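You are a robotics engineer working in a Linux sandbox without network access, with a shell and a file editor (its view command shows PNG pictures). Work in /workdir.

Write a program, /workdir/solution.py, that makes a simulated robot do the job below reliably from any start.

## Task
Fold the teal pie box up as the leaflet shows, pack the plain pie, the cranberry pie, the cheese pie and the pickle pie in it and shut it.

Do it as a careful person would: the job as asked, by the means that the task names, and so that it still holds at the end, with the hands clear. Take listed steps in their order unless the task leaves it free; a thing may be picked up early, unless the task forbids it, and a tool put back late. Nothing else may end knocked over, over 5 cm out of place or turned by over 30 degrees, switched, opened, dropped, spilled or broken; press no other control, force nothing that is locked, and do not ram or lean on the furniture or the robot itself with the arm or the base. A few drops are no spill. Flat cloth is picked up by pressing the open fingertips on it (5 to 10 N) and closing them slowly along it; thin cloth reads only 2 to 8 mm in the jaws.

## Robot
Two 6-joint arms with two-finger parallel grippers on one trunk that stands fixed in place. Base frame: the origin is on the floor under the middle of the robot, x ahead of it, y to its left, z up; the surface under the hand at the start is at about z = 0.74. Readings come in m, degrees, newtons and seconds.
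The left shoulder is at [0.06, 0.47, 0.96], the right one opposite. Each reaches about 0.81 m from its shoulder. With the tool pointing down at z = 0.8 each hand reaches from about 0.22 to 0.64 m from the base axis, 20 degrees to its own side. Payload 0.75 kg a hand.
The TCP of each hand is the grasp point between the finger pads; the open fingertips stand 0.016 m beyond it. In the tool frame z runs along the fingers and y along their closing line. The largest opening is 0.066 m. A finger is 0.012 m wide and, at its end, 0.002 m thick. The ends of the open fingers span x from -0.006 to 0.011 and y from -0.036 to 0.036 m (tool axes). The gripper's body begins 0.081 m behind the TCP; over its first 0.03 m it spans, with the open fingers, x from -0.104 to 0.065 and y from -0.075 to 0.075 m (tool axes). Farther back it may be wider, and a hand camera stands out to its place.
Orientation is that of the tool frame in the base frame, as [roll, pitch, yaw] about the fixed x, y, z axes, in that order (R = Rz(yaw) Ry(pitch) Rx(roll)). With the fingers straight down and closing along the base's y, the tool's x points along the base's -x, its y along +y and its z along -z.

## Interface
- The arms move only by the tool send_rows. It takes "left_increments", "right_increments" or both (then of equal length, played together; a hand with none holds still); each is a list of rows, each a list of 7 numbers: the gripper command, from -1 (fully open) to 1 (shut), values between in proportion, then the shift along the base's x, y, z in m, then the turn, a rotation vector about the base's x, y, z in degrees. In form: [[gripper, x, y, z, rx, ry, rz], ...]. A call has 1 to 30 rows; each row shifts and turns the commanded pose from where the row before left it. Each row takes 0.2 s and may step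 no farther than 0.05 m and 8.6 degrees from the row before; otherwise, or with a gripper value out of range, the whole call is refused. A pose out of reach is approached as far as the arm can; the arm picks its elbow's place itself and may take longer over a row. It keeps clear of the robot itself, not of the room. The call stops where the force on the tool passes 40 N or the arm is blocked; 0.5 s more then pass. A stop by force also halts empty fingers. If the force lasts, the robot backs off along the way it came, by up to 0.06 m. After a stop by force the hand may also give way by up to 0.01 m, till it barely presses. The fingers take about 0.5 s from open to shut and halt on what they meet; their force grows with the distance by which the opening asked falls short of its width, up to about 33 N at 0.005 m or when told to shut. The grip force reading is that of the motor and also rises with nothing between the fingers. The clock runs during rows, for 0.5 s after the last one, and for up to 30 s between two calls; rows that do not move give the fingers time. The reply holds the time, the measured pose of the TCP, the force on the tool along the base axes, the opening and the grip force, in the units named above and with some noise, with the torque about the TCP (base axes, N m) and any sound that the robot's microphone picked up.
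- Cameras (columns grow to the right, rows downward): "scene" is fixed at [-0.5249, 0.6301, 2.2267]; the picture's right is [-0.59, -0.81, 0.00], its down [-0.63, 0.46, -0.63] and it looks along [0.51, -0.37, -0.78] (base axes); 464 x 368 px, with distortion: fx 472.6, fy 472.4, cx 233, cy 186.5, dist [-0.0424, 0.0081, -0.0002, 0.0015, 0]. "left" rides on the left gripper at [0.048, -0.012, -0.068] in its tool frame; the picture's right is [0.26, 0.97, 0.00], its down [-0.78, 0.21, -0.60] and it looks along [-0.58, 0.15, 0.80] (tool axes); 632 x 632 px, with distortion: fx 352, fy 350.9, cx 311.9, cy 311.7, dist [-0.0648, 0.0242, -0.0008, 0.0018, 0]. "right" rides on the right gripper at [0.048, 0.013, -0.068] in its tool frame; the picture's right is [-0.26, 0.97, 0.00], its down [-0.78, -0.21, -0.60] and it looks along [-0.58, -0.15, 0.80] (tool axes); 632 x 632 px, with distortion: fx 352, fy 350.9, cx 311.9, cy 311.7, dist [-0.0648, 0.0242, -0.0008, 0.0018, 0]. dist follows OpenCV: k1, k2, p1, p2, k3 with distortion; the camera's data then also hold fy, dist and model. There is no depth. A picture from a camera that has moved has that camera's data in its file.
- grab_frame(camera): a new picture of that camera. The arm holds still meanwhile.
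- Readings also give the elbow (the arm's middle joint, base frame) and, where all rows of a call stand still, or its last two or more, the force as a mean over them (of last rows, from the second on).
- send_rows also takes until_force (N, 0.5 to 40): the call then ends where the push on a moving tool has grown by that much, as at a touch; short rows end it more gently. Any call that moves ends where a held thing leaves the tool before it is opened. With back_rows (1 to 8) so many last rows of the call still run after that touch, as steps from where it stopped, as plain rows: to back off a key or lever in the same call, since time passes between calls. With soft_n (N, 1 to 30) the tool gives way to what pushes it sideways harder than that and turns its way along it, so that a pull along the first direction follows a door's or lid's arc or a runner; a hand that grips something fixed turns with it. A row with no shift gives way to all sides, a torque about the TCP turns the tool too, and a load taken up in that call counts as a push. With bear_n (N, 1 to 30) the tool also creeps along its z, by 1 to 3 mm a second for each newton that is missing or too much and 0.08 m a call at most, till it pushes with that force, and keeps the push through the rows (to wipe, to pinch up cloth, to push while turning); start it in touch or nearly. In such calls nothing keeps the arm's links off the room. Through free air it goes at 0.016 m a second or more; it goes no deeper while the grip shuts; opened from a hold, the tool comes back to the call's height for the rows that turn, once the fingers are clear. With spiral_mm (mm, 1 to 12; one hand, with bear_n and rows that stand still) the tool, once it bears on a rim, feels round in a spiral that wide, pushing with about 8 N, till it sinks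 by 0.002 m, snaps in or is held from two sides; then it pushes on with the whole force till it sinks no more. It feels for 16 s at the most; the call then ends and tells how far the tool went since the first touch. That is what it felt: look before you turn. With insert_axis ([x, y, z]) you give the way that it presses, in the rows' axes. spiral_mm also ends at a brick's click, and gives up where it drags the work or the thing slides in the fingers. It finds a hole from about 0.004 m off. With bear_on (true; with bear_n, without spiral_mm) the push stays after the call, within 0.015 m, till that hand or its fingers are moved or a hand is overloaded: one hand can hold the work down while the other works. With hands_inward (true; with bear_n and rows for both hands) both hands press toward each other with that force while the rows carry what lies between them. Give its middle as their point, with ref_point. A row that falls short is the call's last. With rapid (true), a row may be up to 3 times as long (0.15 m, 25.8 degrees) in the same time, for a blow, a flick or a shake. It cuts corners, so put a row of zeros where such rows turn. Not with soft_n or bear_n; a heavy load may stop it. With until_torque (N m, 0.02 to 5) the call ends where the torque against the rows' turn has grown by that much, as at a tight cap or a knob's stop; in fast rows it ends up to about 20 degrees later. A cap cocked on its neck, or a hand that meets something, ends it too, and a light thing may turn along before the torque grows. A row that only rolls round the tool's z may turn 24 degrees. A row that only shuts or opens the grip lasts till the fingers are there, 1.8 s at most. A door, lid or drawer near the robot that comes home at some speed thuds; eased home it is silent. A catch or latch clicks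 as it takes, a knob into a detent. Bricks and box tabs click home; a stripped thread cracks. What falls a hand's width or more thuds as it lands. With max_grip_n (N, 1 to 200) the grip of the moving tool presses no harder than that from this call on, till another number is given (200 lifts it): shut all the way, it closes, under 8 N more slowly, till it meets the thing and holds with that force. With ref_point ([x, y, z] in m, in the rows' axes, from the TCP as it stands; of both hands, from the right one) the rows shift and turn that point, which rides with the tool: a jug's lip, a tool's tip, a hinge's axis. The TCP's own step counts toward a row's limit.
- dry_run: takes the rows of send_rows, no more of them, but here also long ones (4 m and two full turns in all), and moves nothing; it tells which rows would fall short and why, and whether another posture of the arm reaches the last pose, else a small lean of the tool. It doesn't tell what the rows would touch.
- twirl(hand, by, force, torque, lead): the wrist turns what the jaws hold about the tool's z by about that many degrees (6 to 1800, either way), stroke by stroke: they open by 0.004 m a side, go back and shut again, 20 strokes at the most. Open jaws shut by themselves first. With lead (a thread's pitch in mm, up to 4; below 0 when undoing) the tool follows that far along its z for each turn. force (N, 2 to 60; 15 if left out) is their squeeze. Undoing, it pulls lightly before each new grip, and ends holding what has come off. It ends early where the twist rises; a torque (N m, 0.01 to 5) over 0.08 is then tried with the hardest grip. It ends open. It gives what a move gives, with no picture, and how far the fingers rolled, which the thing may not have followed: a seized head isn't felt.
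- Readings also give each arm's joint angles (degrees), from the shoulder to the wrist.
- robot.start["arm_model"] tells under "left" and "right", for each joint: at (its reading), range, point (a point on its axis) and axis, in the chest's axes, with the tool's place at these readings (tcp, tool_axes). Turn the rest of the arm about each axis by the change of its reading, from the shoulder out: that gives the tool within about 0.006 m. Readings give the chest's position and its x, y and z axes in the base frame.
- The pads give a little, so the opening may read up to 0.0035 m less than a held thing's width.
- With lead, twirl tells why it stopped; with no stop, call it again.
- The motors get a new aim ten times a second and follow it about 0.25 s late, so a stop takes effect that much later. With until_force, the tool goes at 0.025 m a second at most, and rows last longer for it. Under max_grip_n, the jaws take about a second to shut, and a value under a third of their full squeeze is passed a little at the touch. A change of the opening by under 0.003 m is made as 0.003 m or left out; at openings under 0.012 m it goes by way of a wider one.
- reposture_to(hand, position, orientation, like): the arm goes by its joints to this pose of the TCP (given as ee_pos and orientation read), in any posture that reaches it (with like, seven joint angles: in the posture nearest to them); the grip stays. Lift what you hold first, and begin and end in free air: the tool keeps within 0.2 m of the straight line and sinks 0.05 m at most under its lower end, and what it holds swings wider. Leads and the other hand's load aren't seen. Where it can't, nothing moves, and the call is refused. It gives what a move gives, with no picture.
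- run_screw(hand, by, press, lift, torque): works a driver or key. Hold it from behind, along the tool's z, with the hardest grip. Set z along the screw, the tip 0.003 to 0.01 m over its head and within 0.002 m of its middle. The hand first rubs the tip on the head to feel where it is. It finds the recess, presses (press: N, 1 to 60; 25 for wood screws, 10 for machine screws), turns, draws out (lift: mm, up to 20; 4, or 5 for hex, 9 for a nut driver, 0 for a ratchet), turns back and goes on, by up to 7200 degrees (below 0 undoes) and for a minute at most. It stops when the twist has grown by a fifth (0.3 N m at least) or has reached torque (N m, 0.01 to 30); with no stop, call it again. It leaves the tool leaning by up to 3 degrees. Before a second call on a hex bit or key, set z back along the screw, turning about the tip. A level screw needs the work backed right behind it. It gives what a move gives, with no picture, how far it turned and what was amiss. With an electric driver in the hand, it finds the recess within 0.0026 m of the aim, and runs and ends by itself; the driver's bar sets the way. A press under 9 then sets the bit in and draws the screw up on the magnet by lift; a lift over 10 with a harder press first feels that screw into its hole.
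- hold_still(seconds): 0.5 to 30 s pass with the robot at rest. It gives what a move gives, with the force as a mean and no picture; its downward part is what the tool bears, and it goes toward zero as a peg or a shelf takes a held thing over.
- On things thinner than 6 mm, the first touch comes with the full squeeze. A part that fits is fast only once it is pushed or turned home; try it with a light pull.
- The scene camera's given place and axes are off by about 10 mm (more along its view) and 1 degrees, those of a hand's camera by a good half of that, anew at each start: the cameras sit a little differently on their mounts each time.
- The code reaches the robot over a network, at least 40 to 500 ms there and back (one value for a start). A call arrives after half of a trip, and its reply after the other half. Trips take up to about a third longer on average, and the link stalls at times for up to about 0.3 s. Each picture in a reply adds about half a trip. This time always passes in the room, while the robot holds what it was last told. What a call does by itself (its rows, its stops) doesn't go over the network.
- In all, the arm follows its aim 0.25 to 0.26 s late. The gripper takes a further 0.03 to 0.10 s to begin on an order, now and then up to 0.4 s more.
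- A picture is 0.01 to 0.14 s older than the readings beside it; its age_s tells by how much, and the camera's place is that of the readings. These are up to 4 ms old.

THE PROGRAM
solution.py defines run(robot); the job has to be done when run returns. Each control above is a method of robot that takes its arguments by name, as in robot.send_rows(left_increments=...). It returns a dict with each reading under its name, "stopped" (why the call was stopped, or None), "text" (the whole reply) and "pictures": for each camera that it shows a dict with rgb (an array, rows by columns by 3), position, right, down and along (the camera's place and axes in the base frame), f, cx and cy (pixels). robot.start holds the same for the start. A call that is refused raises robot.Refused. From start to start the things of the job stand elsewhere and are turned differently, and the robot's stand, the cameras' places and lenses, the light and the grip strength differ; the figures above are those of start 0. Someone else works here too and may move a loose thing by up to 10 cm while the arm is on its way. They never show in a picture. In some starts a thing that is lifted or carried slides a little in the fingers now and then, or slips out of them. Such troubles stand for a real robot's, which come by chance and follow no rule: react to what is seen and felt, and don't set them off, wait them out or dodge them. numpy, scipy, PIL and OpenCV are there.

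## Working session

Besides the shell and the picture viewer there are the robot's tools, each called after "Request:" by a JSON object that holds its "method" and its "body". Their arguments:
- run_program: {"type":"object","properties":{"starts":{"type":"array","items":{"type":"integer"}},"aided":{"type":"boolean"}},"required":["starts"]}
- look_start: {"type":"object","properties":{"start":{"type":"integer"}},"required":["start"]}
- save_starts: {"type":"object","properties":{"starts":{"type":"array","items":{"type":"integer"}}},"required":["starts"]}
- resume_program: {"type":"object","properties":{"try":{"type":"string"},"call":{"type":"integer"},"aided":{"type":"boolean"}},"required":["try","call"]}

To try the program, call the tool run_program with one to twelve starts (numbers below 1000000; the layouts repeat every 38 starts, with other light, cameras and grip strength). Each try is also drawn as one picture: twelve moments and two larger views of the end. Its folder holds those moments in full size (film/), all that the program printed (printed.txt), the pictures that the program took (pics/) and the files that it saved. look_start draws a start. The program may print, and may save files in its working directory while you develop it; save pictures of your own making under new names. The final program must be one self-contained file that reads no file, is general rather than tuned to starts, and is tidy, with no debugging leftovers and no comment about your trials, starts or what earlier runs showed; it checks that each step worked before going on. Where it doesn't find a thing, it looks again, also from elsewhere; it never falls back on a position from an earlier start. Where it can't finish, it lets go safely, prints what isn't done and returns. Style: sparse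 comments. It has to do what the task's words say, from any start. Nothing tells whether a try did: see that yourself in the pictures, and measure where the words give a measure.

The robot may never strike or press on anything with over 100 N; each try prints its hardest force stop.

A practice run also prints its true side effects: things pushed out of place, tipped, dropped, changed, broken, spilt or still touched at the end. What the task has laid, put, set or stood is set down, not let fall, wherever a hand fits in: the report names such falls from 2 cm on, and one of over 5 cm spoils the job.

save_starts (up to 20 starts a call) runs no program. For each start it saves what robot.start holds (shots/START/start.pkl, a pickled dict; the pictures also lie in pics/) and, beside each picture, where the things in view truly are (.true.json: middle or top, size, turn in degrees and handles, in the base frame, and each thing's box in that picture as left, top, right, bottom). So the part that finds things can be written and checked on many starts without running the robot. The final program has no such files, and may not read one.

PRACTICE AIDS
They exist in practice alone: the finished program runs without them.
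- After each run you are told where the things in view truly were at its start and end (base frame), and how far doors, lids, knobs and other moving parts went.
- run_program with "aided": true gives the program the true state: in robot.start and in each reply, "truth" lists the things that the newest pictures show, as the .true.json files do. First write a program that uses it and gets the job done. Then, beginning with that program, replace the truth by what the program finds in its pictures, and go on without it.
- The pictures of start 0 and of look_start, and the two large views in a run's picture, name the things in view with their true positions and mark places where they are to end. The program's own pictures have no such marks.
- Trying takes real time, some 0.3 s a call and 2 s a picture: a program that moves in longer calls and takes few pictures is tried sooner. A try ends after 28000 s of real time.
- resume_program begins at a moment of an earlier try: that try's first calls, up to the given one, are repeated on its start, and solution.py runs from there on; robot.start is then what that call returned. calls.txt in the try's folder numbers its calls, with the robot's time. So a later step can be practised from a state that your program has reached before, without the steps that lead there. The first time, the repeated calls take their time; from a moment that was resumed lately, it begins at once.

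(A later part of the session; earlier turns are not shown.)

```bash
cd /workdir && cat src/10_geometry.py src/20_carton.py
```

```text
"""Folds the teal pie box, packs the four pies and shuts the lid.

Lengths are in mm and angles in degrees unless a name says otherwise. Poses are 4x4 matrices.
The box frame has its origin on the table under the middle of the floor panel and y towards the lid.
"""
import copy
import re
from collections import namedtuple
from itertools import islice, product

import cv2
import numpy as np
from scipy.ndimage import map_coordinates
from scipy.optimize import linear_sum_assignment
from scipy.spatial.transform import Rotation

TABLE = 740.0
HANDS = ("left", "right")
X, Y, Z = np.eye(3)


class Trouble(Exception):
    """A step did not work and could not be mended."""


class Astray(Trouble):
    """A move was cut short, or things are not as expected: the step has to be begun anew."""


def vec(*a):
    return np.array(a, float)


def unit(v):
    v = np.asarray(v, float)
    return v / (np.linalg.norm(v, axis=-1, keepdims=True) + 1e-12)


def sin(a):
    return np.sin(np.radians(a))


def cos(a):
    return np.cos(np.radians(a))


def atan(y, x):
    return np.degrees(np.arctan2(y, x))


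def lattice(*axes):
    return np.stack(np.meshgrid(*axes, indexing="ij"), -1).reshape(-1, len(axes))


def wrap(a):
    return (a + 180.0) % 360.0 - 180.0


def rot(v):
    return cv2.Rodrigues(np.radians(np.asarray(v, float)))[0]


def rotvec(R):
    return Rotation.from_matrix(R[:3, :3]).as_rotvec(degrees=True)


def pose(p=(0, 0, 0), R=np.eye(3)):
    T = np.eye(4)
    T[:3, :3], T[:3, 3] = R, p
    return T


def inv(T):
    return pose(-T[:3, :3].T @ T[:3, 3], T[:3, :3].T)


def apply(T, p):
    return np.asarray(p, float) @ T[:3, :3].T + T[:3, 3]


def about(point, v):
    R = rot(v)
    return pose(point - R @ point, R)


def nudge(d):
    return pose(d[:3], rot(d[3:]))


def blend(A, B, t):
    return pose(A[:3, 3] * (1 - t) + B[:3, 3] * t, rot(rotvec(B[:3, :3] @ A[:3, :3].T) * t) @ A[:3, :3])


def aim(along, x_hint):
    """The tool orientation whose fingers point along a direction, with its x as near as can be to x_hint."""
    z = unit(along)
    y = unit(np.cross(z, x_hint))
    return np.stack([np.cross(y, z), y, z], 1)


def slant(heading, tilt):
    return vec(sin(tilt) * cos(heading), sin(tilt) * sin(heading), -cos(tilt))


# ---------------------------------------------------------------- arm kinematics

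SHOULDER = {"left": vec(60, 470, 960), "right": vec(60, -470, 960)}
JOINT_SIGN = {"left": vec(-1, 1, 1, -1, 1, -1), "right": np.ones(6)}
JOINT_LOW, JOINT_HIGH = vec(-175, -104, 2, -175, -105, -175), vec(175, 70, 178, 175, 126, 175)
JOINT_AXES = (Z, Y, Y, Z, Y, Z)
LINKS = (vec(0, 0, 0), vec(0, 0, 0), vec(59.55, 0, 300), vec(0, 0, 200), vec(0, 0, 100), vec(0, 0, 104.7))
FLANGE_TO_TCP = 95.0
UPPER_ARM, FOREARM, WRIST_TO_TCP = float(np.hypot(59.55, 300)), 300.0, 199.7


def chain(hand, q):
    """The frames of the six joints and of the TCP."""
    T, frames = pose(SHOULDER[hand]), []
    for link, axis, angle in zip(LINKS, JOINT_AXES, q):
        T = T @ pose(link, rot(axis * angle))
        frames.append(T)
    return frames + [T @ pose(Z * FLANGE_TO_TCP)]


def forward(hand, q):
    return chain(hand, q)[-1]


def jacobian(hand, q):
    """TCP shift (mm) and turn (rad) for each joint's turn (rad)."""
    frames = chain(hand, q)
    axes = np.array([T[:3, :3] @ a for T, a in zip(frames, JOINT_AXES)])
    arms = frames[-1][:3, 3] - np.array([T[:3, 3] for T in frames[:6]])
    return np.vstack([np.cross(axes, arms).T, axes.T])


def inverse(hand, T, near=None):
    """Joint angles for a TCP pose, limits not applied; with near, the wrist posture closest to it."""
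    w = T[:3, 3] - WRIST_TO_TCP * T[:3, 2] - SHOULDER[hand]
    d = min(np.linalg.norm(w), UPPER_ARM + FOREARM - 1e-6)
    bend = np.degrees(np.arccos(np.clip((d * d - UPPER_ARM ** 2 - FOREARM ** 2) / (2 * UPPER_ARM * FOREARM), -1, 1)))
    offset = atan(59.55, 300)
    q1 = atan(w[1], w[0])
    q2 = atan(np.hypot(w[0], w[1]), w[2]) - atan(FOREARM * sin(bend), UPPER_ARM + FOREARM * cos(bend)) - offset
    q3 = bend + offset
    W = (rot(Z * q1) @ rot(Y * (q2 + q3))).T @ T[:3, :3]
    q = vec(q1, q2, q3, atan(W[1, 2], W[0, 2]), atan(np.hypot(W[0, 2], W[1, 2]), W[2, 2]), atan(W[2, 1], -W[2, 0]))
    if near is None:
        return q
    options = [near + wrap(o - near) for o in (q, q * [1, 1, 1, 1, -1, 1] + [0, 0, 0, 180, 0, 180])]
    return min(options, key=lambda o: np.abs(o - near).sum())


def joint_margin(q):
    """Degrees left before a joint limit or the stretched elbow."""
    return min((q - JOINT_LOW).min(), (JOINT_HIGH - q).min(), q[2] - 24.0)
# ---------------------------------------------------------------- the carton

CARD = 2.7


def _mirrored(half):
    return half + [(-x, y) for x, y in reversed(half)]


# name: parent, a point on the crease, the axis that folds it up, outline in the flat blank
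PANELS = {
    "floor": (None, (0, 0), Z, _mirrored([(86.5, -91.5), (86.5, 91.5)])),
    "front": ("floor", (0, -91.6), -X, _mirrored([(88.3, -136.7), (88.3, -100), (86.5, -91.5)])),
    "ridge": ("front", (0, -136.7), -X, _mirrored([(84.1, -143.5), (84.4, -136.7)])),
    "inner": ("ridge", (0, -143.5), -X, _mirrored([(81.6, -185.3), (84.1, -143.5)])),
    "back": ("floor", (0, 91.5), X, _mirrored([(86.5, 91.5), (86.5, 136.4)])),
    "lid": ("back", (0, 136.4), X, _mirrored([(82.1, 136.4), (82.1, 309.6)])),
    "flap": ("lid", (0, 309.6), X, _mirrored([(77, 309.6), (65, 346.2)])),
}
SIGN = {1: "+", -1: "-"}
for _s, _n in SIGN.items():
    for _name, _parent, _pivot, _axis, _outline in (
        ("side", "floor", (86.5, 0), -_s * Y, [(86.5, -88.3), (131.85, -88.3), (131.85, 88.3), (86.5, 88.3)]),
        ("fear", "side" + _n, (110, -88.3), -X, [(90.5, -145.6), (120, -145.6), (130.1, -126), (130.1, -88.3), (90.5, -88.3)]),
        ("bear", "side" + _n, (110, 88.3), X, [(90.2, 88.3), (129.8, 88.3), (129.8, 121.5), (120, 141.8), (90.2, 141.8)]),
        ("wing", "lid", (82.1, 223), -_s * Y,
         [(82.1, 143.5), (89, 145.3), (96, 149.6), (105, 159), (118.7, 183), (118.7, 290), (82.1, 303)]),
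        ("tab", "inner", (48, -185.3), Z, [(31.5, -188.3), (64, -188.3), (65.5, -185.3), (30, -185.3)]),
    ):
        PANELS[_name + _n] = (_parent, (_s * _pivot[0], _pivot[1]), _axis, [(_s * x, y) for x, y in _outline][::_s])
NAMES = list(PANELS)
CREASES = [n for n in NAMES if n != "floor" and not n.startswith("tab")]
OUTLINES = [np.array(PANELS[n][3], float) for n in NAMES]


def _moves(crease, name):
    return name is not None and (name == crease or _moves(crease, PANELS[name][0]))


MOVED_BY = np.array([[_moves(c, n) for c in CREASES] for n in NAMES])


def _edge_samples(step=3.5):
    points, normals, owner = [], [], []
    for i, outline in enumerate(OUTLINES):
        for a, b in zip(outline, np.roll(outline, -1, 0)):
            length = np.linalg.norm(b - a)
            for t in np.linspace(2, length - 2, max(int(length / step), 1)) if length > 6 else ():
                points.append([*(a + (b - a) * t / length), 0])
                normals.append(vec(b[1] - a[1], a[0] - b[0], 0) / length)
                owner.append(i)
    return np.array(points), np.array(normals), np.array(owner)


EDGE_POINTS, EDGE_NORMALS, EDGE_OWNER = _edge_samples()
EDGE_LINES = [np.c_[n := unit((np.roll(o, -1, 0) - o)[:, ::-1] * [1, -1]), -(n * o).sum(1)] for o in OUTLINES]
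EDGE_CUT = ~np.any([((EDGE_POINTS + EDGE_NORMALS)[:, :2] @ k[:, :2].T + k[:, 2] < 0).all(1) for k in EDGE_LINES], 0)


class Carton:
    """Where the box lies and how far each crease is folded."""

    def __init__(self, x, y, yaw, angles=None):
        self.T = pose((x, y, TABLE), rot(Z * yaw))
        self.angles = dict.fromkeys(CREASES, 0.0) | (angles or {})
        self.shape = None

    def bent(self, angles=None):
        twin = Carton(0, 0, 0, self.angles | (angles or {}))
        twin.T = self.T.copy()
        return twin

    def moved(self, T):
        twin = self.bent()
        twin.T = T
        return twin

    @property
    def yaw(self):
        return atan(self.T[1, 0], self.T[0, 0])

    def at(self, *p):
        return apply(self.T, vec(*p))

    def way(self, *v):
        return self.T[:3, :3] @ vec(*v)

    def frames(self):
        """For each panel, the map from the flat blank's mid-plane to the room."""
        if self.shape is None:
            self.shape = {}
            for name, (parent, pivot, axis, _) in PANELS.items():
                self.shape[name] = pose(Z * CARD / 2) if parent is None else \
                    self.shape[parent] @ about(vec(*pivot, 0), axis * self.angles.get(name, 0.0))
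        return {name: self.T @ T for name, T in self.shape.items()}

    def lying(self):
        """The panels that lie on the table."""
        return [name for (name, T), outline in zip(self.frames().items(), OUTLINES)
                if (outline @ T[2, :2] + T[2, 3]).max() < TABLE + 9]

    def outline(self):
        """Points along the edges of all panels."""
        F = np.array(list(self.frames().values()))[EDGE_OWNER[::3]]
        return np.einsum("nij,nj->ni", F[:, :3, :3], EDGE_POINTS[::3]) + F[:, :3, 3]

    def point(self, name, x, y, z=0.0):
        return apply(self.frames()[name], vec(x, y, z))


def first_hit(frames, origin, rays):
    """How far along each ray the nearest panel lies; inf for none."""
    best = np.full(len(rays), np.inf)
    for T, lines in zip(frames, EDGE_LINES):
        o, d = (origin - T[:3, 3]) @ T[:3, :3], T[:3, :3].T @ rays.T
        t = (vec(CARD / 2, -CARD / 2)[:, None] - o[2]) / np.where(np.abs(d[2]) < 1e-9, 1e-9, d[2])
        inside = ((lines[:, :2] @ d[:2])[:, None] * t + (lines[:, :2] @ o[:2] + lines[:, 2])[:, None, None] < 0).all(0)
        best = np.minimum(best, np.where(inside & (t > 0), t, np.inf).min(0))
    return best
```

```bash
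cd /workdir && cat src/30_vision.py src/35_find.py
```

```text
# ---------------------------------------------------------------- pictures

class View:
    """An undistorted picture with the camera's pose."""

    def __init__(self, picture):
        rgb = np.ascontiguousarray(picture["rgb"][..., :3])
        self.f, self.c = vec(picture["f"], picture.get("fy", picture["f"])), vec(picture["cx"], picture["cy"])
        K = np.array([[self.f[0], 0, self.c[0]], [0, self.f[1], self.c[1]], [0, 0, 1]])
        self.rgb = cv2.undistort(rgb, K, np.asarray(picture.get("dist", np.zeros(5)), float))
        axes = np.stack([picture["right"], picture["down"], picture["along"]], 1)
        self.T = pose(np.asarray(picture["position"]) * 1000, Rotation.from_matrix(axes).as_matrix())
        smooth = cv2.GaussianBlur(self.rgb.astype(np.float32), (0, 0), 0.7)
        grey = smooth.mean(-1)
        plain = (grey > np.percentile(grey, 70)) & (np.ptp(smooth, axis=-1) < 0.25 * grey) & (grey < 250)
        if plain.sum() > 3000:
            white = np.median(smooth[plain], 0)
            smooth *= white.mean() / white
        self.colour = smooth
        self.grey = smooth.mean(-1)
        self.chroma = (smooth[..., 1] + smooth[..., 2]) / 2 - smooth[..., 0]
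        self.teal = self.chroma / (self.grey + 12)
        self.hidden = np.zeros(self.grey.shape, np.uint8)
        bare = (self.teal < 0.15) & (self.grey > 0.45 * np.percentile(self.grey, 90))
        self.card = ((self.teal > 0.28) & (self.grey > 35)).astype(np.float32) - bare

    def hide(self, points, margin):
        """Marks what a convex thing covers."""
        points = points[(points - self.T[:3, 3]) @ self.T[:3, 2] > 8]
        if len(points) > 2:
            hull = cv2.convexHull(np.clip(self.project(points), -9000, 9000).astype(np.int32))
            cv2.fillPoly(self.hidden, [hull], 1)
            cv2.polylines(self.hidden, [hull], True, 1, 2 * margin)

    def project(self, P, T=None):
        p = apply(inv(self.T if T is None else T), P)
        return p[..., :2] / np.maximum(p[..., 2:], 1e-3) * self.f + self.c

    def rays(self, u, T=None):
        u = np.asarray(u, float)
        d = np.concatenate([(u - self.c) / self.f, np.ones_like(u[..., :1])], -1)
        return unit(d @ (self.T if T is None else T)[:3, :3].T)

    def on_plane(self, u, z):
        d = self.rays(u)
        return self.T[:3, 3] + d * ((z - self.T[2, 3]) / d[..., 2:])

    def inside(self, u, margin=3):
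        return ((u > margin) & (u < vec(*self.grey.shape[::-1]) - 1 - margin)).all(-1)


def sample(image, u):
    return map_coordinates(image, [u[..., 1], u[..., 0]], order=1, mode="nearest")


def visible_edges(view, T, frames, wanted=True):
    """The points at which a camera at T sees teal end: place, pixel, outward normal, panel and whether the teal stops there."""
    F = frames[EDGE_OWNER]
    P = np.einsum("nij,nj->ni", F[:, :3, :3], EDGE_POINTS) + F[:, :3, 3]
    out, up = np.einsum("nij,nj->ni", F[:, :3, :3], EDGE_NORMALS), F[:, :3, 2]
    u = view.project(P, T)
    keep = view.inside(u, 8) & ((P - T[:3, 3]) @ T[:3, 2] > 25) & wanted
    keep[keep] = sample(view.hidden, u[keep]) == 0
    P, out, up, owner, cut = (np.concatenate([a[keep], a[keep]]) for a in (P, out, up, EDGE_OWNER, EDGE_CUT))
    up[:len(up) // 2] *= -1
    P = P + up * CARD / 2
    u, sight = view.project(P, T), unit(T[:3, 3] - P)
    n = unit(view.project(P + np.cross(up, out), T) - u)[:, ::-1] * [1, -1]
    width = ((view.project(P - up * CARD, T) - u) * n).sum(1)
    front = (sight * up).sum(1) > 0.05
    rim = cut & ((sight * out).sum(1) > 0) & (np.abs(width) > np.where(front, 1.8, 3.0))
    n *= np.sign(np.where(rim, width, ((view.project(P + out, T) - u) * n).sum(1)))[:, None]
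    P, u, n, owner, rim = (a[front | rim] for a in (P, u, n, owner, rim))
    depth = np.linalg.norm(P - T[:3, 3], axis=1)
    near, far, own, within = first_hit(frames, T[:3, 3], view.rays(np.vstack([u + n * k for k in (2.5, 7, -1, -3.5)]), T)).reshape(4, -1)
    clear = (near > depth + 8) & (np.isinf(near) == np.isinf(far)) & (far > depth + 8)
    keep = (own > depth - 5) & np.isfinite(own + within) & (clear | rim & (near > depth - 3))
    return P[keep], u[keep], n[keep], owner[keep], (np.isinf(near) | rim)[keep]


def find_edges(view, u, n, free, reach):
    """How many pixels along its normal each edge really lies, and how far that is to be trusted."""
    k = np.arange(-reach - 3, reach + 3.01, 0.5)
    S = u[:, None] + n[:, None] * k[None, :, None]
    chroma, teal, grey = sample(view.chroma, S), sample(view.teal, S), sample(view.grey, S)
    seen = view.inside(S, 4) & (sample(view.hidden, S) == 0)
    card_within = teal[:, 1:-11] > 0.25
    drop = (chroma[:, 4:-8] - chroma[:, 8:-4]) / (chroma[:, 1:-11].clip(0) + 12)
    outer = drop.clip(0, 0.7) * (card_within & (np.minimum(teal[:, 9:-3], teal[:, 12:]) < 0.55 * teal[:, 1:-11]))
    step = np.abs(grey[:, 7:-5] - grey[:, 5:-7]) / (grey[:, 6:-6] + 20)
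    inner = 4 * step * (card_within & (teal[:, 11:-1] > 0.25))
    profile = np.where(free[:, None], chroma[:, 4:-8] - chroma[:, 8:-4], step)
    peak = (profile >= np.roll(profile, 1, 1)) & (profile >= np.roll(profile, -1, 1))
    score = np.where(free[:, None], outer, inner) * peak * seen[:, :-12] * seen[:, 12:] / (1 + (k[6:-6] / (reach + 2)) ** 2)
    i, j = np.arange(len(u)), score.argmax(1)
    found = (score[i, j] > 0.12) & (j > 0) & (j < score.shape[1] - 1)
    j = np.clip(j, 1, score.shape[1] - 2)
    a, b, c = (profile[i, j + d] for d in (-1, 0, 1))
    offset = k[6:-6][j] + 0.5 * np.clip(0.5 * (a - c) / np.minimum(a - 2 * b + c, -1e-6), -1, 1)
    return offset, found * np.where(free, 1.0, 0.2)


def fit_carton(views, carton, camera_sd=(3.0, 1.0), place_sd=(5.0, 3.0), angle_sd=None, reaches=(24, 16, 10, 6, 4, 3, 3)):
    """Fits the carton, and each camera's pose, to the edges in the pictures. Returns the carton, the poses and details."""
    angle_sd = angle_sd or {}
    sd = np.r_[place_sd[0], place_sd[0], place_sd[1], [angle_sd.get(c, 0.05) for c in CREASES],
               np.tile(np.repeat(camera_sd, 3), len(views))]
    m = 3 + len(CREASES)
    x = np.zeros(len(sd))

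    def state():
        c = carton.bent({name: carton.angles[name] + d for name, d in zip(CREASES, x[3:m])})
        c.T = pose(c.T[:3, 3] + [x[0], x[1], 0], rot(Z * x[2]) @ c.T[:3, :3])
        return c, [pose(v.T[:3, 3] + d[:3], rot(d[3:]) @ v.T[:3, :3]) for v, d in zip(views, x[m:].reshape(-1, 6))]

    for reach in reaches:
        now, cameras = state()
        by_name = now.frames()
        frames = np.array(list(by_name.values()))
        axes = np.array([by_name[c][:3, :3] @ PANELS[c][2] for c in CREASES])
        pivots = np.array([apply(by_name[c], vec(*PANELS[c][1], 0)) for c in CREASES])
        rows = []
        for i, (view, T) in enumerate(zip(views, cameras)):
            P, u, n, owner, free = visible_edges(view, T, frames)
            offset, weight = find_edges(view, u, n, free, reach)
            p = apply(inv(T), P)
            g = n * view.f / p[:, 2:]
            g = np.c_[g, -(g * p[:, :2]).sum(1) / p[:, 2]] @ T[:3, :3].T
            J = np.zeros((len(P), len(x)))
            J[:, :2], J[:, 2] = g[:, :2], np.radians(np.cross(P - now.T[:3, 3], g)[:, 2])
            J[:, 3:m] = np.radians((np.cross(axes, P[:, None] - pivots) * g[:, None]).sum(-1)) * MOVED_BY[owner]
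            J[:, m + 6 * i:m + 6 * i + 6] = -np.c_[g, np.radians(np.cross(P - T[:3, 3], g))]
            rows.append((J, offset, weight, owner, free))
        J, offset, weight, owner, free = (np.concatenate(a) for a in zip(*rows))
        dx, scale = np.zeros(len(x)), 0.25 * reach + 0.3
        for width in (3 * scale, 1.5 * scale, scale, scale):
            w = weight / (1 + ((offset - J @ dx) / width) ** 2) ** 2 / (2.5 * scale) ** 2
            H = J.T @ (J * w[:, None]) + np.diag(sd ** -2.0)
            dx = np.linalg.solve(H, J.T @ (w * offset) - x / sd ** 2)
        x += dx
    good = (weight > 0) & (np.abs(offset - J @ dx) < 1.5)
    cov = np.linalg.inv(H)
    now, cameras = state()
    return now, cameras, {
        "hits": int(good.sum()), "found": int((weight > 0).sum()), "sought": len(weight), "cov": cov,
        "share": good[free].sum() / max(free.sum(), 1), "free": int(free.sum()),
        "crease_hits": dict(zip(CREASES, MOVED_BY[owner[good]].sum(0))),
        "angle_sd": dict(zip(CREASES, np.sqrt(np.diag(cov))[3:m])),
    }


def cover_score(view, T, frames):
    """The teal less the bare table that the panels would cover in a picture, in hundreds of pixels."""
    mask = np.zeros(view.card[::4, ::4].shape, np.uint8)
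    for F, outline in zip(frames, OUTLINES):
        P = outline @ F[:3, :2].T + F[:3, 3]
        if ((P - T[:3, 3]) @ T[:3, 2]).min() > 10:
            cv2.fillPoly(mask, [np.round(view.project(P, T) * 4).astype(np.int32)], 1, shift=4)
    return view.card[::4, ::4][mask > view.hidden[::4, ::4]].sum() * 0.16


def likeness(views, cameras, carton, crease):
    """How well the panels that a crease carries match the pictures."""
    frames, score = np.array(list(carton.frames().values())), 0.0
    for view, T in zip(views, cameras):
        _, u, n, _, free = visible_edges(view, T, frames, MOVED_BY[EDGE_OWNER, CREASES.index(crease)])
        offset, weight = find_edges(view, u, n, free, 5)
        score += (weight * (1 - (offset / 7) ** 2)).sum() - 0.35 * free.sum() + 0.5 * cover_score(view, T, frames)
    return score


def measure(views, carton, doubts):
    """Fits the carton after seeking the angle of each doubtful crease within its range. Returns the carton and details."""
    slack = {name: 4.0 if abs(angle) > 1 or name in doubts else 0.3 for name, angle in carton.angles.items()}
    fitted, cameras, _ = fit_carton(views, carton, (1.5, 0.4), (8.0, 4.0), slack | dict.fromkeys(doubts, 12.0), WIDE_SEARCH)
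    fitted = fitted.bent({name: carton.angles[name] for name in doubts})
    for _ in range(min(len(doubts), 2)):
        for crease, (low, high) in doubts.items():
            now, children = fitted.angles, [c for c in doubts if PANELS[c][0] == crease and PANELS[c][2] @ PANELS[crease][2] > 0.9]
            shapes = [fitted.bent({crease: a}) for a in np.arange(low, high + 1, 3.0)]
            shapes += [fitted.bent({crease: now[crease] + d, c: now[c] - d}) for c in children for d in np.arange(-30, 31, 4.0)
                       if low <= now[crease] + d <= high and doubts[c][0] <= now[c] - d <= doubts[c][1]]
            fitted = max(shapes, key=lambda shape: likeness(views, cameras, shape, crease))
    fitted, _, info = fit_carton(views, fitted, (1.5, 0.4), (4.0, 2.0), slack, (10, 8, 6, 4, 3, 3))
    return fitted, info


def search_carton(views, carton):
    """The place within some 12 cm at which the carton's shape covers the most teal."""
    for step, turn, count in ((24.0, 12.0, 5), (7.0, 3.0, 2)):
        ks = np.arange(-count, count + 1)
        frames = np.array(list(carton.frames().values()))
        moves = [pose((x, y, 0)) @ about(carton.T[:3, 3], Z * yaw) for x, y, yaw in lattice(ks * step, ks * step, np.arange(-3, 4) * turn)]
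        carton = carton.moved(max(moves, key=lambda M: sum(cover_score(v, v.T, M @ frames) for v in views)) @ carton.T)
    return carton
# ---------------------------------------------------------------- finding the fingers and the blank

TIP_X, TIP_Z, TIP_WIDTH, TIP_THICK, MAX_OPEN = 3.1, 16.0, 9.6, 2.6, 66.0
NOMINAL_MOUNT = {"left": pose((47.3, -12.7, -67.6), rot((-31.15, -23.98, 72.44))),
                 "right": pose((47.3, 12.6, -67.2), rot((-25.66, -33.37, 100.8)))}
MOUNT_SD = vec(4.0, 4.0, 5.5, 0.4, 0.4, 0.4)


def _finger_lines():
    a, b = TIP_X - TIP_WIDTH / 2, TIP_X + TIP_WIDTH / 2
    lines = ((vec(b, 35.35, TIP_Z), vec(0.206, 0.425, -1), np.arange(2, 36, 2.0)),
             (vec(a, 32.73, TIP_Z), vec(-0.362, 0.101, -1), np.arange(2, 50, 2.0)),
             (vec(a, 32.73, TIP_Z), X, np.arange(1.5, 8.6, 0.5)))
    both = [((p + d * k) * [1, s, 1], d * [1, s, 1]) for s in (-1, 1) for p, d, ks in lines for k in ks]
    return np.array([p for p, _ in both]), np.array([d for _, d in both])


FINGER_POINTS, FINGER_WAYS = _finger_lines()


def mounted(hand, d):
    return pose(NOMINAL_MOUNT[hand][:3, 3] + d[:3], rot(d[3:]) @ NOMINAL_MOUNT[hand][:3, :3])


def fit_mount(hand, views):
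    """The camera's offset on its hand from the outline of the open fingers, with its information matrix."""
    P = FINGER_POINTS
    core = np.c_[P[:, 0] * 0 + TIP_X, np.sign(P[:, 1]) * (34 + (18 - P[:, 2]) * 0.25), P[:, 2] - 2]
    darkest = np.max([v.grey for v in views], 0)
    view = views[0]

    def outline(d):
        T = mounted(hand, d)
        u = view.project(P, T)
        n = unit(view.project(P + 0.1 * FINGER_WAYS, T) - u)[:, ::-1] * [1, -1]
        return u, n * np.sign(((u - view.project(core, T)) * n).sum(1))[:, None]

    shade, n = np.log(cv2.GaussianBlur(darkest, (0, 0), 2.5) + 10), outline(np.zeros(6))[1]
    steps = np.arange(-16, 16.1, 1.0)
    shifts = np.stack(np.meshgrid(steps, steps, steps[::2]), -1).reshape(-1, 3)
    u = view.project(P[::3] - shifts[:, None], NOMINAL_MOUNT[hand])
    contrast = np.minimum(sample(shade, u + 3 * n[::3]) - sample(shade, u - 3 * n[::3]), 0.8).mean(1)
    d = np.r_[shifts[contrast.argmax()], 0, 0, 0]
    for reach in (8, 5, 3, 3):
        u, n = outline(d)
        k = np.arange(-reach - 4, reach + 4.01, 0.5)
        g = sample(darkest, u[:, None] + n[:, None] * k[None, :, None])
        rise = (g[:, 9:-7] - g[:, 7:-9]) * (g[:, :-16] < 0.6 * g[:, 16:])
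        peak = rise * (rise > 0.6 * rise.max(1, keepdims=True))
        offset = (peak * k[8:-8]).sum(1) / (peak.sum(1) + 1e-6)
        found = (rise.max(1) > 8) & view.inside(u, 10)
        J = np.stack([((outline(d + 0.01 * e)[0] - u) * n).sum(1) / 0.01 for e in np.eye(6)], 1)
        step, scale = np.zeros(6), 0.15 * reach
        for _ in range(4):
            w = found / (1 + ((offset - J @ step) / scale) ** 2) / (3 * scale) ** 2
            H = J.T @ (J * w[:, None]) + np.diag(MOUNT_SD ** -2.0)
            step = np.linalg.solve(H, J.T @ (w * offset) - d / MOUNT_SD ** 2)
        d = d + step
    if (found & (np.abs(offset - J @ step) < 0.7)).mean() < 0.6:
        return np.zeros(6), np.diag(MOUNT_SD ** -2.0)
    return d, np.linalg.inv(np.linalg.inv(H) + np.diag(vec(0.2, 0.2, 0.4, 0.05, 0.05, 0.05) ** 2))


CELL = 5.0
GRID = np.stack(np.meshgrid(np.arange(-50, 850, CELL), np.arange(-500, 750, CELL), [TABLE + CARD], indexing="ij"), -1)[:, :, 0]


def table_map(view):
    """The table seen from above: 1 where it is teal, -1 where it is bare, 0 where the picture does not tell."""
    u = view.project(GRID)
    seen = view.inside(u) & ((GRID - view.T[:3, 3]) @ view.T[:3, 2] > 30)
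    return seen * sample(view.card, u)


def blank_guesses(evidence, yaws, count):
    """The best places of the flat blank in a table map, as (score, x, y, yaw)."""
    half, found = 76, []
    for yaw in yaws:
        shape = np.zeros((2 * half + 1,) * 2, np.uint8)
        for outline in OUTLINES:
            corners = (outline - [0, 80]) @ rot(Z * yaw)[:2, :2].T / CELL + half
            cv2.fillPoly(shape, [np.round(corners[:, ::-1] * 8).astype(np.int32)], 1, shift=3)
        kernel = 2.0 * shape - cv2.dilate(shape, np.ones((9, 9), np.uint8))
        score = cv2.filter2D(evidence, -1, kernel.astype(np.float32), borderType=cv2.BORDER_CONSTANT)
        i = np.unravel_index(score.argmax(), score.shape)
        found.append((score[i], *(GRID[i] - rot(Z * yaw) @ vec(0, 80, 0))[:2], yaw))
    best = []
    for guess in sorted(found, reverse=True):
        if all(abs(wrap(guess[3] - other[3])) > 20 for other in best):
            best.append(guess)
    return best[:count]


WIDE_SEARCH = (44, 34, 24, 16, 10, 6, 4, 3, 3)


def sight_blank(view, yaws, count=1):
    """The camera's pose relative to the flat blank, with the details of the fit; None if the blank is not made out."""
    fits = []
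    for _, x, y, yaw in blank_guesses(table_map(view), yaws, count):
        carton, (T,), info = fit_carton([view], Carton(x, y, yaw), (15.0, 4.0), (0.01, 0.01), reaches=WIDE_SEARCH)
        fits.append((info["hits"], inv(carton.T) @ T, carton, info))
    hits, relative, carton, info = max(fits, key=lambda f: f[0])
    return (relative, carton, info) if hits > 70 and hits > 0.8 * info["found"] else None
```

```bash
cd /workdir && cat src/38_room.py src/40_rig.py
```

```text
# ---------------------------------------------------------------- keeping clear

def chains(hand, Q):
    """The frames of the joints and of the TCP for many sets of joint angles at once."""
    Q = np.atleast_2d(Q)
    T, frames = np.tile(pose(SHOULDER[hand]), (len(Q), 1, 1)), []
    for j, (link, axis) in enumerate(zip(LINKS, JOINT_AXES)):
        a, b = (0, 1) if axis[2] else (2, 0)
        step = np.tile(pose(link), (len(Q), 1, 1))
        step[:, a, a] = step[:, b, b] = cos(Q[:, j])
        step[:, b, a], step[:, a, b] = sin(Q[:, j]), -sin(Q[:, j])
        T = T @ step
        frames.append(T)
    return np.stack(frames + [T @ pose(Z * FLANGE_TO_TCP)], 1)


def inverses(hand, T):
    """Joint angles for many TCP poses at once."""
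    w = T[..., :3, 3] - WRIST_TO_TCP * T[..., :3, 2] - SHOULDER[hand]
    bend = np.degrees(np.arccos(np.clip(((w * w).sum(-1) - UPPER_ARM ** 2 - FOREARM ** 2) / (2 * UPPER_ARM * FOREARM), -1, 1)))
    q1, q3 = atan(w[..., 1], w[..., 0]), bend + atan(59.55, 300)
    q2 = atan(np.hypot(w[..., 0], w[..., 1]), w[..., 2]) - atan(FOREARM * sin(bend), UPPER_ARM + FOREARM * cos(bend)) - atan(59.55, 300)
    forearm = Rotation.from_euler("ZY", np.stack([q1, q2 + q3], -1).reshape(-1, 2), degrees=True).as_matrix()
    W = forearm.reshape(*q1.shape, 3, 3).swapaxes(-1, -2) @ T[..., :3, :3]
    return np.stack([q1, q2, q3, atan(W[..., 1, 2], W[..., 0, 2]), atan(np.hypot(W[..., 0, 2], W[..., 1, 2]), W[..., 2, 2]),
                     atan(W[..., 2, 1], -W[..., 2, 0])], -1)


def poses(p, R):
    T = np.zeros((*np.broadcast_shapes(p.shape[:-1], R.shape[:-2]), 4, 4))
    T[..., :3, :3], T[..., :3, 3], T[..., 3, 3] = R, p, 1
    return T


def ease(Q):
    """Degrees left before a joint limit, the stretched elbow or the straight wrist."""
    return np.minimum(Q - vec(-175, -104, 24, -150, 15, -170), vec(175, 70, 178, 150, 126, 170) - Q).min(-1)


def finger_hull(depths):
    return np.array([(x, y, TIP_Z - d) for d in depths for x in (-1.7 - 0.362 * d, 7.9 + 0.206 * d)
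                     for y in (0, TIP_THICK + 0.425 * min(d, 63))])


HULL, FINE_HULL = finger_hull((0, 5, 11, 17, 24, 32, 41, 51, 63, 78)), finger_hull(np.arange(0, 60, 0.7))


def finger_points(opening, fingers=(-1, 1), hull=HULL):
    """Points on the fingers' edges, in the tool frame."""
    return np.vstack([(hull + Y * opening / 2) * [1, s, 1] for s in fingers])


# frame, centre and radius of the balls that stand for the arm
BALLS = [(1, (0, 0, z), 42) for z in (0, 75, 150, 225, 300)] + [(2, (0, 0, z), 38) for z in (0, 55, 110, 165, 220, 260, 300)] + [
    (6, (0, 0, -165), 36), (6, (0, 0, -128), 38), (6, (-80, 0, -108), 26), (6, (-48, 0, -122), 24), (6, (44, 0, -98), 23),
    (6, (48, 0, -74), 12), (6, (-100, 0, -120), 17)] + [(6, (0, y, -101), 21) for y in (-57, -29, 0, 29, 57)] + [
    (6, (x, y, -86), 5) for x in (-14, 14) for y in (-73, 73)] + [
    (6, (x, y, -88), 5) for x in (-99, -65, 62) for y in (-18, 18)]
BALL_FRAME, BALL_CENTRE, BALL_RADIUS = (np.array(c) for c in zip(*BALLS))
ON_HAND, BULKY = BALL_FRAME == 6, np.flatnonzero(BALL_RADIUS > 20)[9:]
COARSE = np.r_[3:len(BALLS), len(BALLS) + np.flatnonzero(np.tile(np.isin(TIP_Z - HULL[:, 2], (0, 24, 51, 78)), 2))]


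def body(hand, Q, opening):
    """Centres and radii of the balls and finger points for each set of true joint angles."""
    tips = finger_points(opening)
    F = chains(hand, Q)[:, np.r_[BALL_FRAME, [6] * len(tips)]]
    return np.einsum("nkij,kj->nki", F[..., :3, :3], np.vstack([BALL_CENTRE, tips])) + F[..., :3, 3], \
        np.r_[BALL_RADIUS, np.zeros(len(tips))]


def block(T, low, high):
    """An obstacle: a box between two corners in the frame T."""
    low, high = vec(*low), vec(*high)
    return inv(T @ pose((low + high) / 2)), (high - low) / 2


def panel_blocks(carton, skip=()):
    return [block(T, (*outline.min(0), -CARD / 2), (*outline.max(0), CARD / 2))
            for (name, T), outline in zip(carton.frames().items(), OUTLINES) if name not in skip and name[:3] != "tab"]


def pie_block(top):
    """An upright cylinder."""
    return pose(Z * PIE_HEIGHT / 2 - top), vec(PIE_RADIUS, PIE_HEIGHT / 2)


def gap_to_blocks(P, radius, blocks):
    gap = np.full(P.shape[:-1], np.inf)
    for T, half in blocks:
        p = np.abs(apply(T, P))
        d = (p if len(half) == 3 else np.stack([np.hypot(p[..., 0], p[..., 1]), p[..., 2]], -1)) - half
        gap = np.minimum(gap, np.linalg.norm(np.maximum(d, 0), axis=-1) + np.minimum(d.max(-1), 0))
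    return gap - radius


def gap_between(P, radius, others, other_radius):
    d2 = (P * P).sum(-1)[..., None] + (others * others).sum(-1) - 2 * P @ others.T
    return (np.sqrt(np.maximum(d2, 0)) - other_radius).min(-1) - radius


PLATFORM = block(np.eye(4), (-400, -700, 0), (177, 700, 840))


def gap_to_self(hand, Q, opening):
    """For each set of joint commands, the gap to the platform and the arm's own base, into which the robot will not go."""
    P, radius = body(hand, Q, opening)
    base = np.linalg.norm(P[:, 12:] - SHOULDER[hand], axis=-1) - radius[12:] - 105
    return np.minimum(gap_to_blocks(P[:, 2:], radius[2:], [PLATFORM]).min(1), base.min(1))
# ---------------------------------------------------------------- the arms

FRICTION, LOAD_FRICTION = vec(0.15, 0.21, 0.26, 0.2, 0.17, 0.18), vec(0, 0.08, 0.065, 0, 0, 0)
SAG = vec(0, 0.146, 0.143, 0.6, 0.4, 0)
STIFFNESS = vec(1.05, 6.0, 4.5, 0.8, 1.4, 0.4)  # N m a degree
NO_FORCE = np.zeros(3)
ROUND = np.array([(cos(a), sin(a), 0) for a in range(0, 360, 30)])
MASSES = ((1, vec(20, 0, 200), 0.8), (2, vec(0, 0, 120), 0.4), (3, vec(0, 0, 60), 0.4), (4, vec(0, 0, 50), 0.2),
          (5, vec(-10, 0, -10), 0.6))
ARM_SD = np.r_[1.0, 1.0, 1.0, 2.5, 2.5, 2.5, 0.12, 0.2, 0.4, 0.4]


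def gravity_torque(hand, q):
    """What the arm's weight puts on joints 2 to 5, in N m."""
    frames = chain(hand, q)
    torque = np.zeros(6)
    for link, centre, mass in MASSES:
        p = apply(frames[link], centre)
        for j in range(1, link + 1):
            r, axis = p - frames[j][:3, 3], frames[j][:3, :3] @ JOINT_AXES[j]
            torque[j] += mass * 9.81e-3 * (r[0] * axis[1] - r[1] * axis[0])
    return torque[1:5]


def lead(hand, q, lean):
    """How far the command has to be ahead of the joints, given the way (-1 to 1) each one last moved."""
    load = np.r_[0, gravity_torque(hand, q), 0]
    return lean * (FRICTION + LOAD_FRICTION * np.abs(load)) - SAG * load


def joint_error(errors, torque):
    return errors[:6] + np.r_[0, errors[6:] * torque, 0]


def strain_of(hand, q, point, push):
    """How far the joints yield when a point of the tool gives a push."""
    lever = forward(hand, q)[:3, :3] @ point
    return jacobian(hand, q).T @ np.r_[push, np.cross(lever, push)] / 1000 / STIFFNESS


def fingertip(opening, finger=0):
    """The end of a finger's pad (finger 1 or -1) or the point midway between the two (0), in the tool frame."""
    return vec(TIP_X, finger * opening / 2, TIP_Z)


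class Arm:
    """One arm: its readings, its command and what is known of its errors. Poses are true ones unless called read."""

    def __init__(self, hand, reply):
        self.hand = hand
        self.errors, self.mount, self.finger = np.zeros(10), NOMINAL_MOUNT[hand], 0
        self.update(reply)
        self.aimed, self.lean, self.strain, self.grip, self.push = self.joints, np.zeros(6), np.zeros(6), MAX_OPEN, NO_FORCE
        self.command = self.joints + 0.75 * lead(hand, self.joints, 0)

    def update(self, reply):
        h = self.hand
        self.read = pose(np.asarray(reply[h + "_ee_pos"]) * 1000,
                         Rotation.from_euler("xyz", reply[h + "_orientation"], degrees=True).as_matrix())
        self.joints = inverse(h, self.read, np.delete(reply[h + "_joint angles"], 2) * JOINT_SIGN[h])
        self.opening = reply[h + "_grip_width"] * 1000
        self.force = np.asarray(reply[h + "_force"], float)

    def error_at(self, q):
        return joint_error(self.errors, gravity_torque(self.hand, q))

    def pose_at(self, q):
        return forward(self.hand, q + self.error_at(q))

    def joints_for(self, T, near=None):
        q = inverse(self.hand, T, near)
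        return q - self.error_at(q)

    @property
    def T(self):
        return self.pose_at(self.joints)

    @property
    def goal(self):
        return self.pose_at(self.aimed)

    def tip(self, finger=0):
        return apply(self.T, fingertip(self.opening, finger))

    @property
    def lag(self):
        """How far the working fingertip is short of where it was sent."""
        return apply(self.goal - self.T, fingertip(self.grip, self.finger))

    def cover(self, view, own):
        """Marks what this arm hides in a picture."""
        for finger in (-1, 1):
            view.hide(apply(self.T, finger_points(self.opening, (finger,))), 5 if own else 9)
        if not own:
            centres, radii = body(self.hand, self.joints + self.error_at(self.joints), self.opening)
            for centre, radius in zip(centres[0, :len(BALLS)], radii):
                view.hide(centre + (radius + 4) * ROUND @ view.T[:3, :3].T, 3)

    def give(self, way):
        """How many mm the fingertip yields in a direction for each newton along it."""
        strain = strain_of(self.hand, self.joints, fingertip(self.grip, self.finger), way)
        return 1000 * np.radians(strain @ (strain * STIFFNESS))

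    def row(self, q, grip, push):
        """The next row towards joint angles q, leading each joint by its friction, its sag and the push it is to give."""
        strain = strain_of(self.hand, q, fingertip(grip, self.finger), push)
        self.lean = np.clip(self.lean + (q - self.aimed + 0.25 * (strain - self.strain)) / 0.06, -1, 1)
        A = forward(self.hand, self.command)
        self.aimed, self.grip, self.push, self.strain = q, grip, push, strain
        self.command = q + lead(self.hand, q, self.lean) + strain
        B = forward(self.hand, self.command)
        return [float(v) for v in (np.clip(1 - 2 * grip / MAX_OPEN, -1, 1), *(B[:3, 3] - A[:3, 3]) / 1000,
                                   *rotvec(B[:3, :3] @ A[:3, :3].T))]

    def commands(self, Q, pushes, finger=0):
        """What the joints will be told for true joint angles at which the tool gives pushes."""
        point, bias = fingertip(40, finger), lead(self.hand, Q[len(Q) // 2], 0) - self.error_at(Q[len(Q) // 2])
        return np.array([q + bias + (strain_of(self.hand, q, point, push) if push.any() else 0) for q, push in zip(Q, pushes)])

    def recount(self):
        """In free air: takes what is believed of the command from where the joints came to rest."""
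        self.aimed, self.strain = self.joints, np.zeros(6)
        self.command = self.joints + lead(self.hand, self.joints, self.lean)


class Rig:
    """Both arms and the cameras."""

    def __init__(self, robot):
        self.robot = robot
        self.arms = {h: Arm(h, robot.start) for h in HANDS}
        self.heard, self.last_views = "", {}

    def __getitem__(self, hand):
        return self.arms[hand]

    def take(self, reply):
        for arm in self.arms.values():
            arm.update(reply)
        self.heard += " ".join(line for line in reply["text"].splitlines() if "sound" in line or "heard" in line)
        if reply["stopped"]:
            for arm in self.arms.values():
                arm.lean, arm.push = np.zeros(6), NO_FORCE
                arm.recount()
        return reply["stopped"]

    def play(self, tracks, carrying=False, **options):
        """Plays lists of (joint angles, opening, push), one item a row, on one or both arms."""
        for hand, arm in self.arms.items():
            if hand not in tracks and arm.lean.any() and not arm.push.any():
                arm.lean = np.zeros(6)
                tracks = tracks | {hand: [(arm.aimed, arm.grip, NO_FORCE)]}
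        count = max(map(len, tracks.values()))
        tracks = {h: t + t[-1:] * (count - len(t)) for h, t in tracks.items()}
        done = 0
        while done < count:
            rows, items, commands = {h + "_increments": [] for h in tracks}, [], {}
            while done < count and len(items) < 28:
                commands[done] = [arm.command for arm in self.arms.values()]
                steps = [vec(*self[h].row(*t[done])) for h, t in tracks.items()]
                parts = min(int(max(max(np.linalg.norm(r[1:4]) / 0.04, np.linalg.norm(r[4:]) / 8) for r in steps)) + 1, 3)
                for listed, r in zip(rows.values(), steps):
                    listed += [np.r_[r[0], r[1:] / parts].tolist()] * parts
                items, done = items + [done] * parts, done + 1
            reply = self.robot.send_rows(**rows, **options)
            stopped, short = self.take(reply), re.search(r"out of reach.*?row (\d+).*", reply["text"])
            if short and not stopped:
                for arm, command in zip(self.arms.values(), commands[items[int(short[1]) - 1]]):
                    arm.aimed, arm.push, arm.strain, arm.command = arm.joints, NO_FORCE, np.zeros(6), command
                raise Astray(short[0])
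            if stopped and (carrying or "left the tool" not in stopped):
                raise Astray(stopped)
            row = re.search(r"row (\d+)", stopped or "")
            if row:
                done = items[min(max(int(row[1]) - 1, 1), len(items) - 1)] + (len(set(items)) == 1)

    def track(self, hand, stops, grip=None, step=6.0, turn=3.0, start=None):
        """Rows along straight lines through the stops, each a pose or a pose and a push (N)."""
        arm = self[hand]
        grip = arm.grip if grip is None else grip
        q, _, F = start or (arm.aimed, grip, arm.push)
        A, track = arm.pose_at(q) @ pose(Z * TIP_Z), []
        for stop in stops:
            B, G = stop if isinstance(stop, tuple) else (stop, NO_FORCE)
            B = B @ pose(Z * TIP_Z)
            count = int(np.ceil(max(np.linalg.norm((B - A)[:3, 3]) / step, np.linalg.norm(rotvec(B @ inv(A))) / turn,
                                    np.linalg.norm(G - F) / 5, 1e-3)))
            for t in np.arange(1, count + 1) / count:
                q = arm.joints_for(blend(A, B, t) @ pose(-Z * TIP_Z), q)
                track.append((q, grip, F + (G - F) * t))
            A, F = B, G
        return track

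    def swing(self, hand, stations, grip=None, step=4.0):
        """Rows along straight lines in joint space."""
        arm = self[hand]
        grip = arm.grip if grip is None else grip
        a, track = arm.aimed, []
        for b in stations:
            far = np.linalg.norm(forward(hand, b)[:3, 3] - forward(hand, a)[:3, 3])
            turn = np.linalg.norm(rotvec(forward(hand, b) @ inv(forward(hand, a))))
            count = int(np.ceil(max(np.abs((b - a) * [1.3, 1.3, 1, 0.7, 0.8, 0.7]).max(), far / 7, turn * 0.7, 1e-3) / step))
            track += [(a + (b - a) * k / count, grip, NO_FORCE) for k in range(1, count + 1)]
            a = b
        before = track[-2][0] if len(track) > 1 else arm.aimed
        return track[:-1] + [(before + (a - before) * t, grip, NO_FORCE) for t in (0.6, 0.9, 1)]

    def move(self, hand, poses, grip=None, step=6.0, turn=3.0, **options):
        self.play({hand: self.track(hand, poses, grip, step, turn)}, **options)

    def grip(self, hand, opening, rows=2, **options):
        self.play({hand: [(self[hand].aimed, opening, self[hand].push)] * rows}, **options)

    def look(self, camera):
        view = View(self.robot.grab_frame(camera=camera)["pictures"][camera])
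        if camera in HANDS:
            view.T = self[camera].T @ self[camera].mount
        for arm in self.arms.values():
            arm.cover(view, arm.hand == camera)
        self.last_views[camera] = view
        return view


def solve_arms(sightings, mounts, carton):
    """Joint errors, camera mounts and the blank's place that best explain the sightings (hand, joints, pose, covariance)."""
    floor = np.diag(vec(0.4, 0.4, 0.4, 0.07, 0.07, 0.07) ** 2)
    torques = [gravity_torque(h, q) for h, q, _, _ in sightings]
    roots = [np.linalg.cholesky(np.linalg.inv(cov + floor)).T for _, _, _, cov in sightings]

    def parts(x):
        arms = {h: (x[16 * i:16 * i + 10], x[16 * i + 10:16 * i + 16]) for i, h in enumerate(HANDS)}
        return arms, pose(carton.T[:3, 3] + [x[32], x[33], 0], rot(Z * x[34]) @ carton.T[:3, :3])

    def misses(x):
        arms, B = parts(x)
        out = []
        for (h, q, relative, _), torque, root in zip(sightings, torques, roots):
            seen, told = B @ relative, forward(h, q + joint_error(arms[h][0], torque)) @ mounted(h, arms[h][1])
            out.append(root @ np.r_[seen[:3, 3] - told[:3, 3], rotvec(seen[:3, :3] @ told[:3, :3].T)])
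        priors = [np.r_[arms[h][0] / ARM_SD, np.linalg.cholesky(mounts[h][1]).T @ (arms[h][1] - mounts[h][0])] for h in HANDS]
        return np.concatenate(out + priors + [x[32:] / 100])

    x = np.r_[np.zeros(10), mounts["left"][0], np.zeros(10), mounts["right"][0], 0, 0, 0]
    n = 6 * len(sightings)
    for attempt in range(6):
        r = misses(x)
        J = np.stack([(misses(x + 1e-3 * e) - r) / 1e-3 for e in np.eye(len(x))], 1)
        w = np.ones(len(r))
        if attempt > 1:
            w[:n] = np.repeat(1 / (1 + (r[:n].reshape(-1, 6) ** 2).sum(1) / 30), 6)
        x -= np.linalg.solve(J.T @ (J * w[:, None]), J.T @ (w * r))
    arms, B = parts(x)
    return arms, Carton(B[0, 3], B[1, 3], atan(B[1, 0], B[0, 0])), np.linalg.norm(misses(x)[:n].reshape(-1, 6), axis=1)
```

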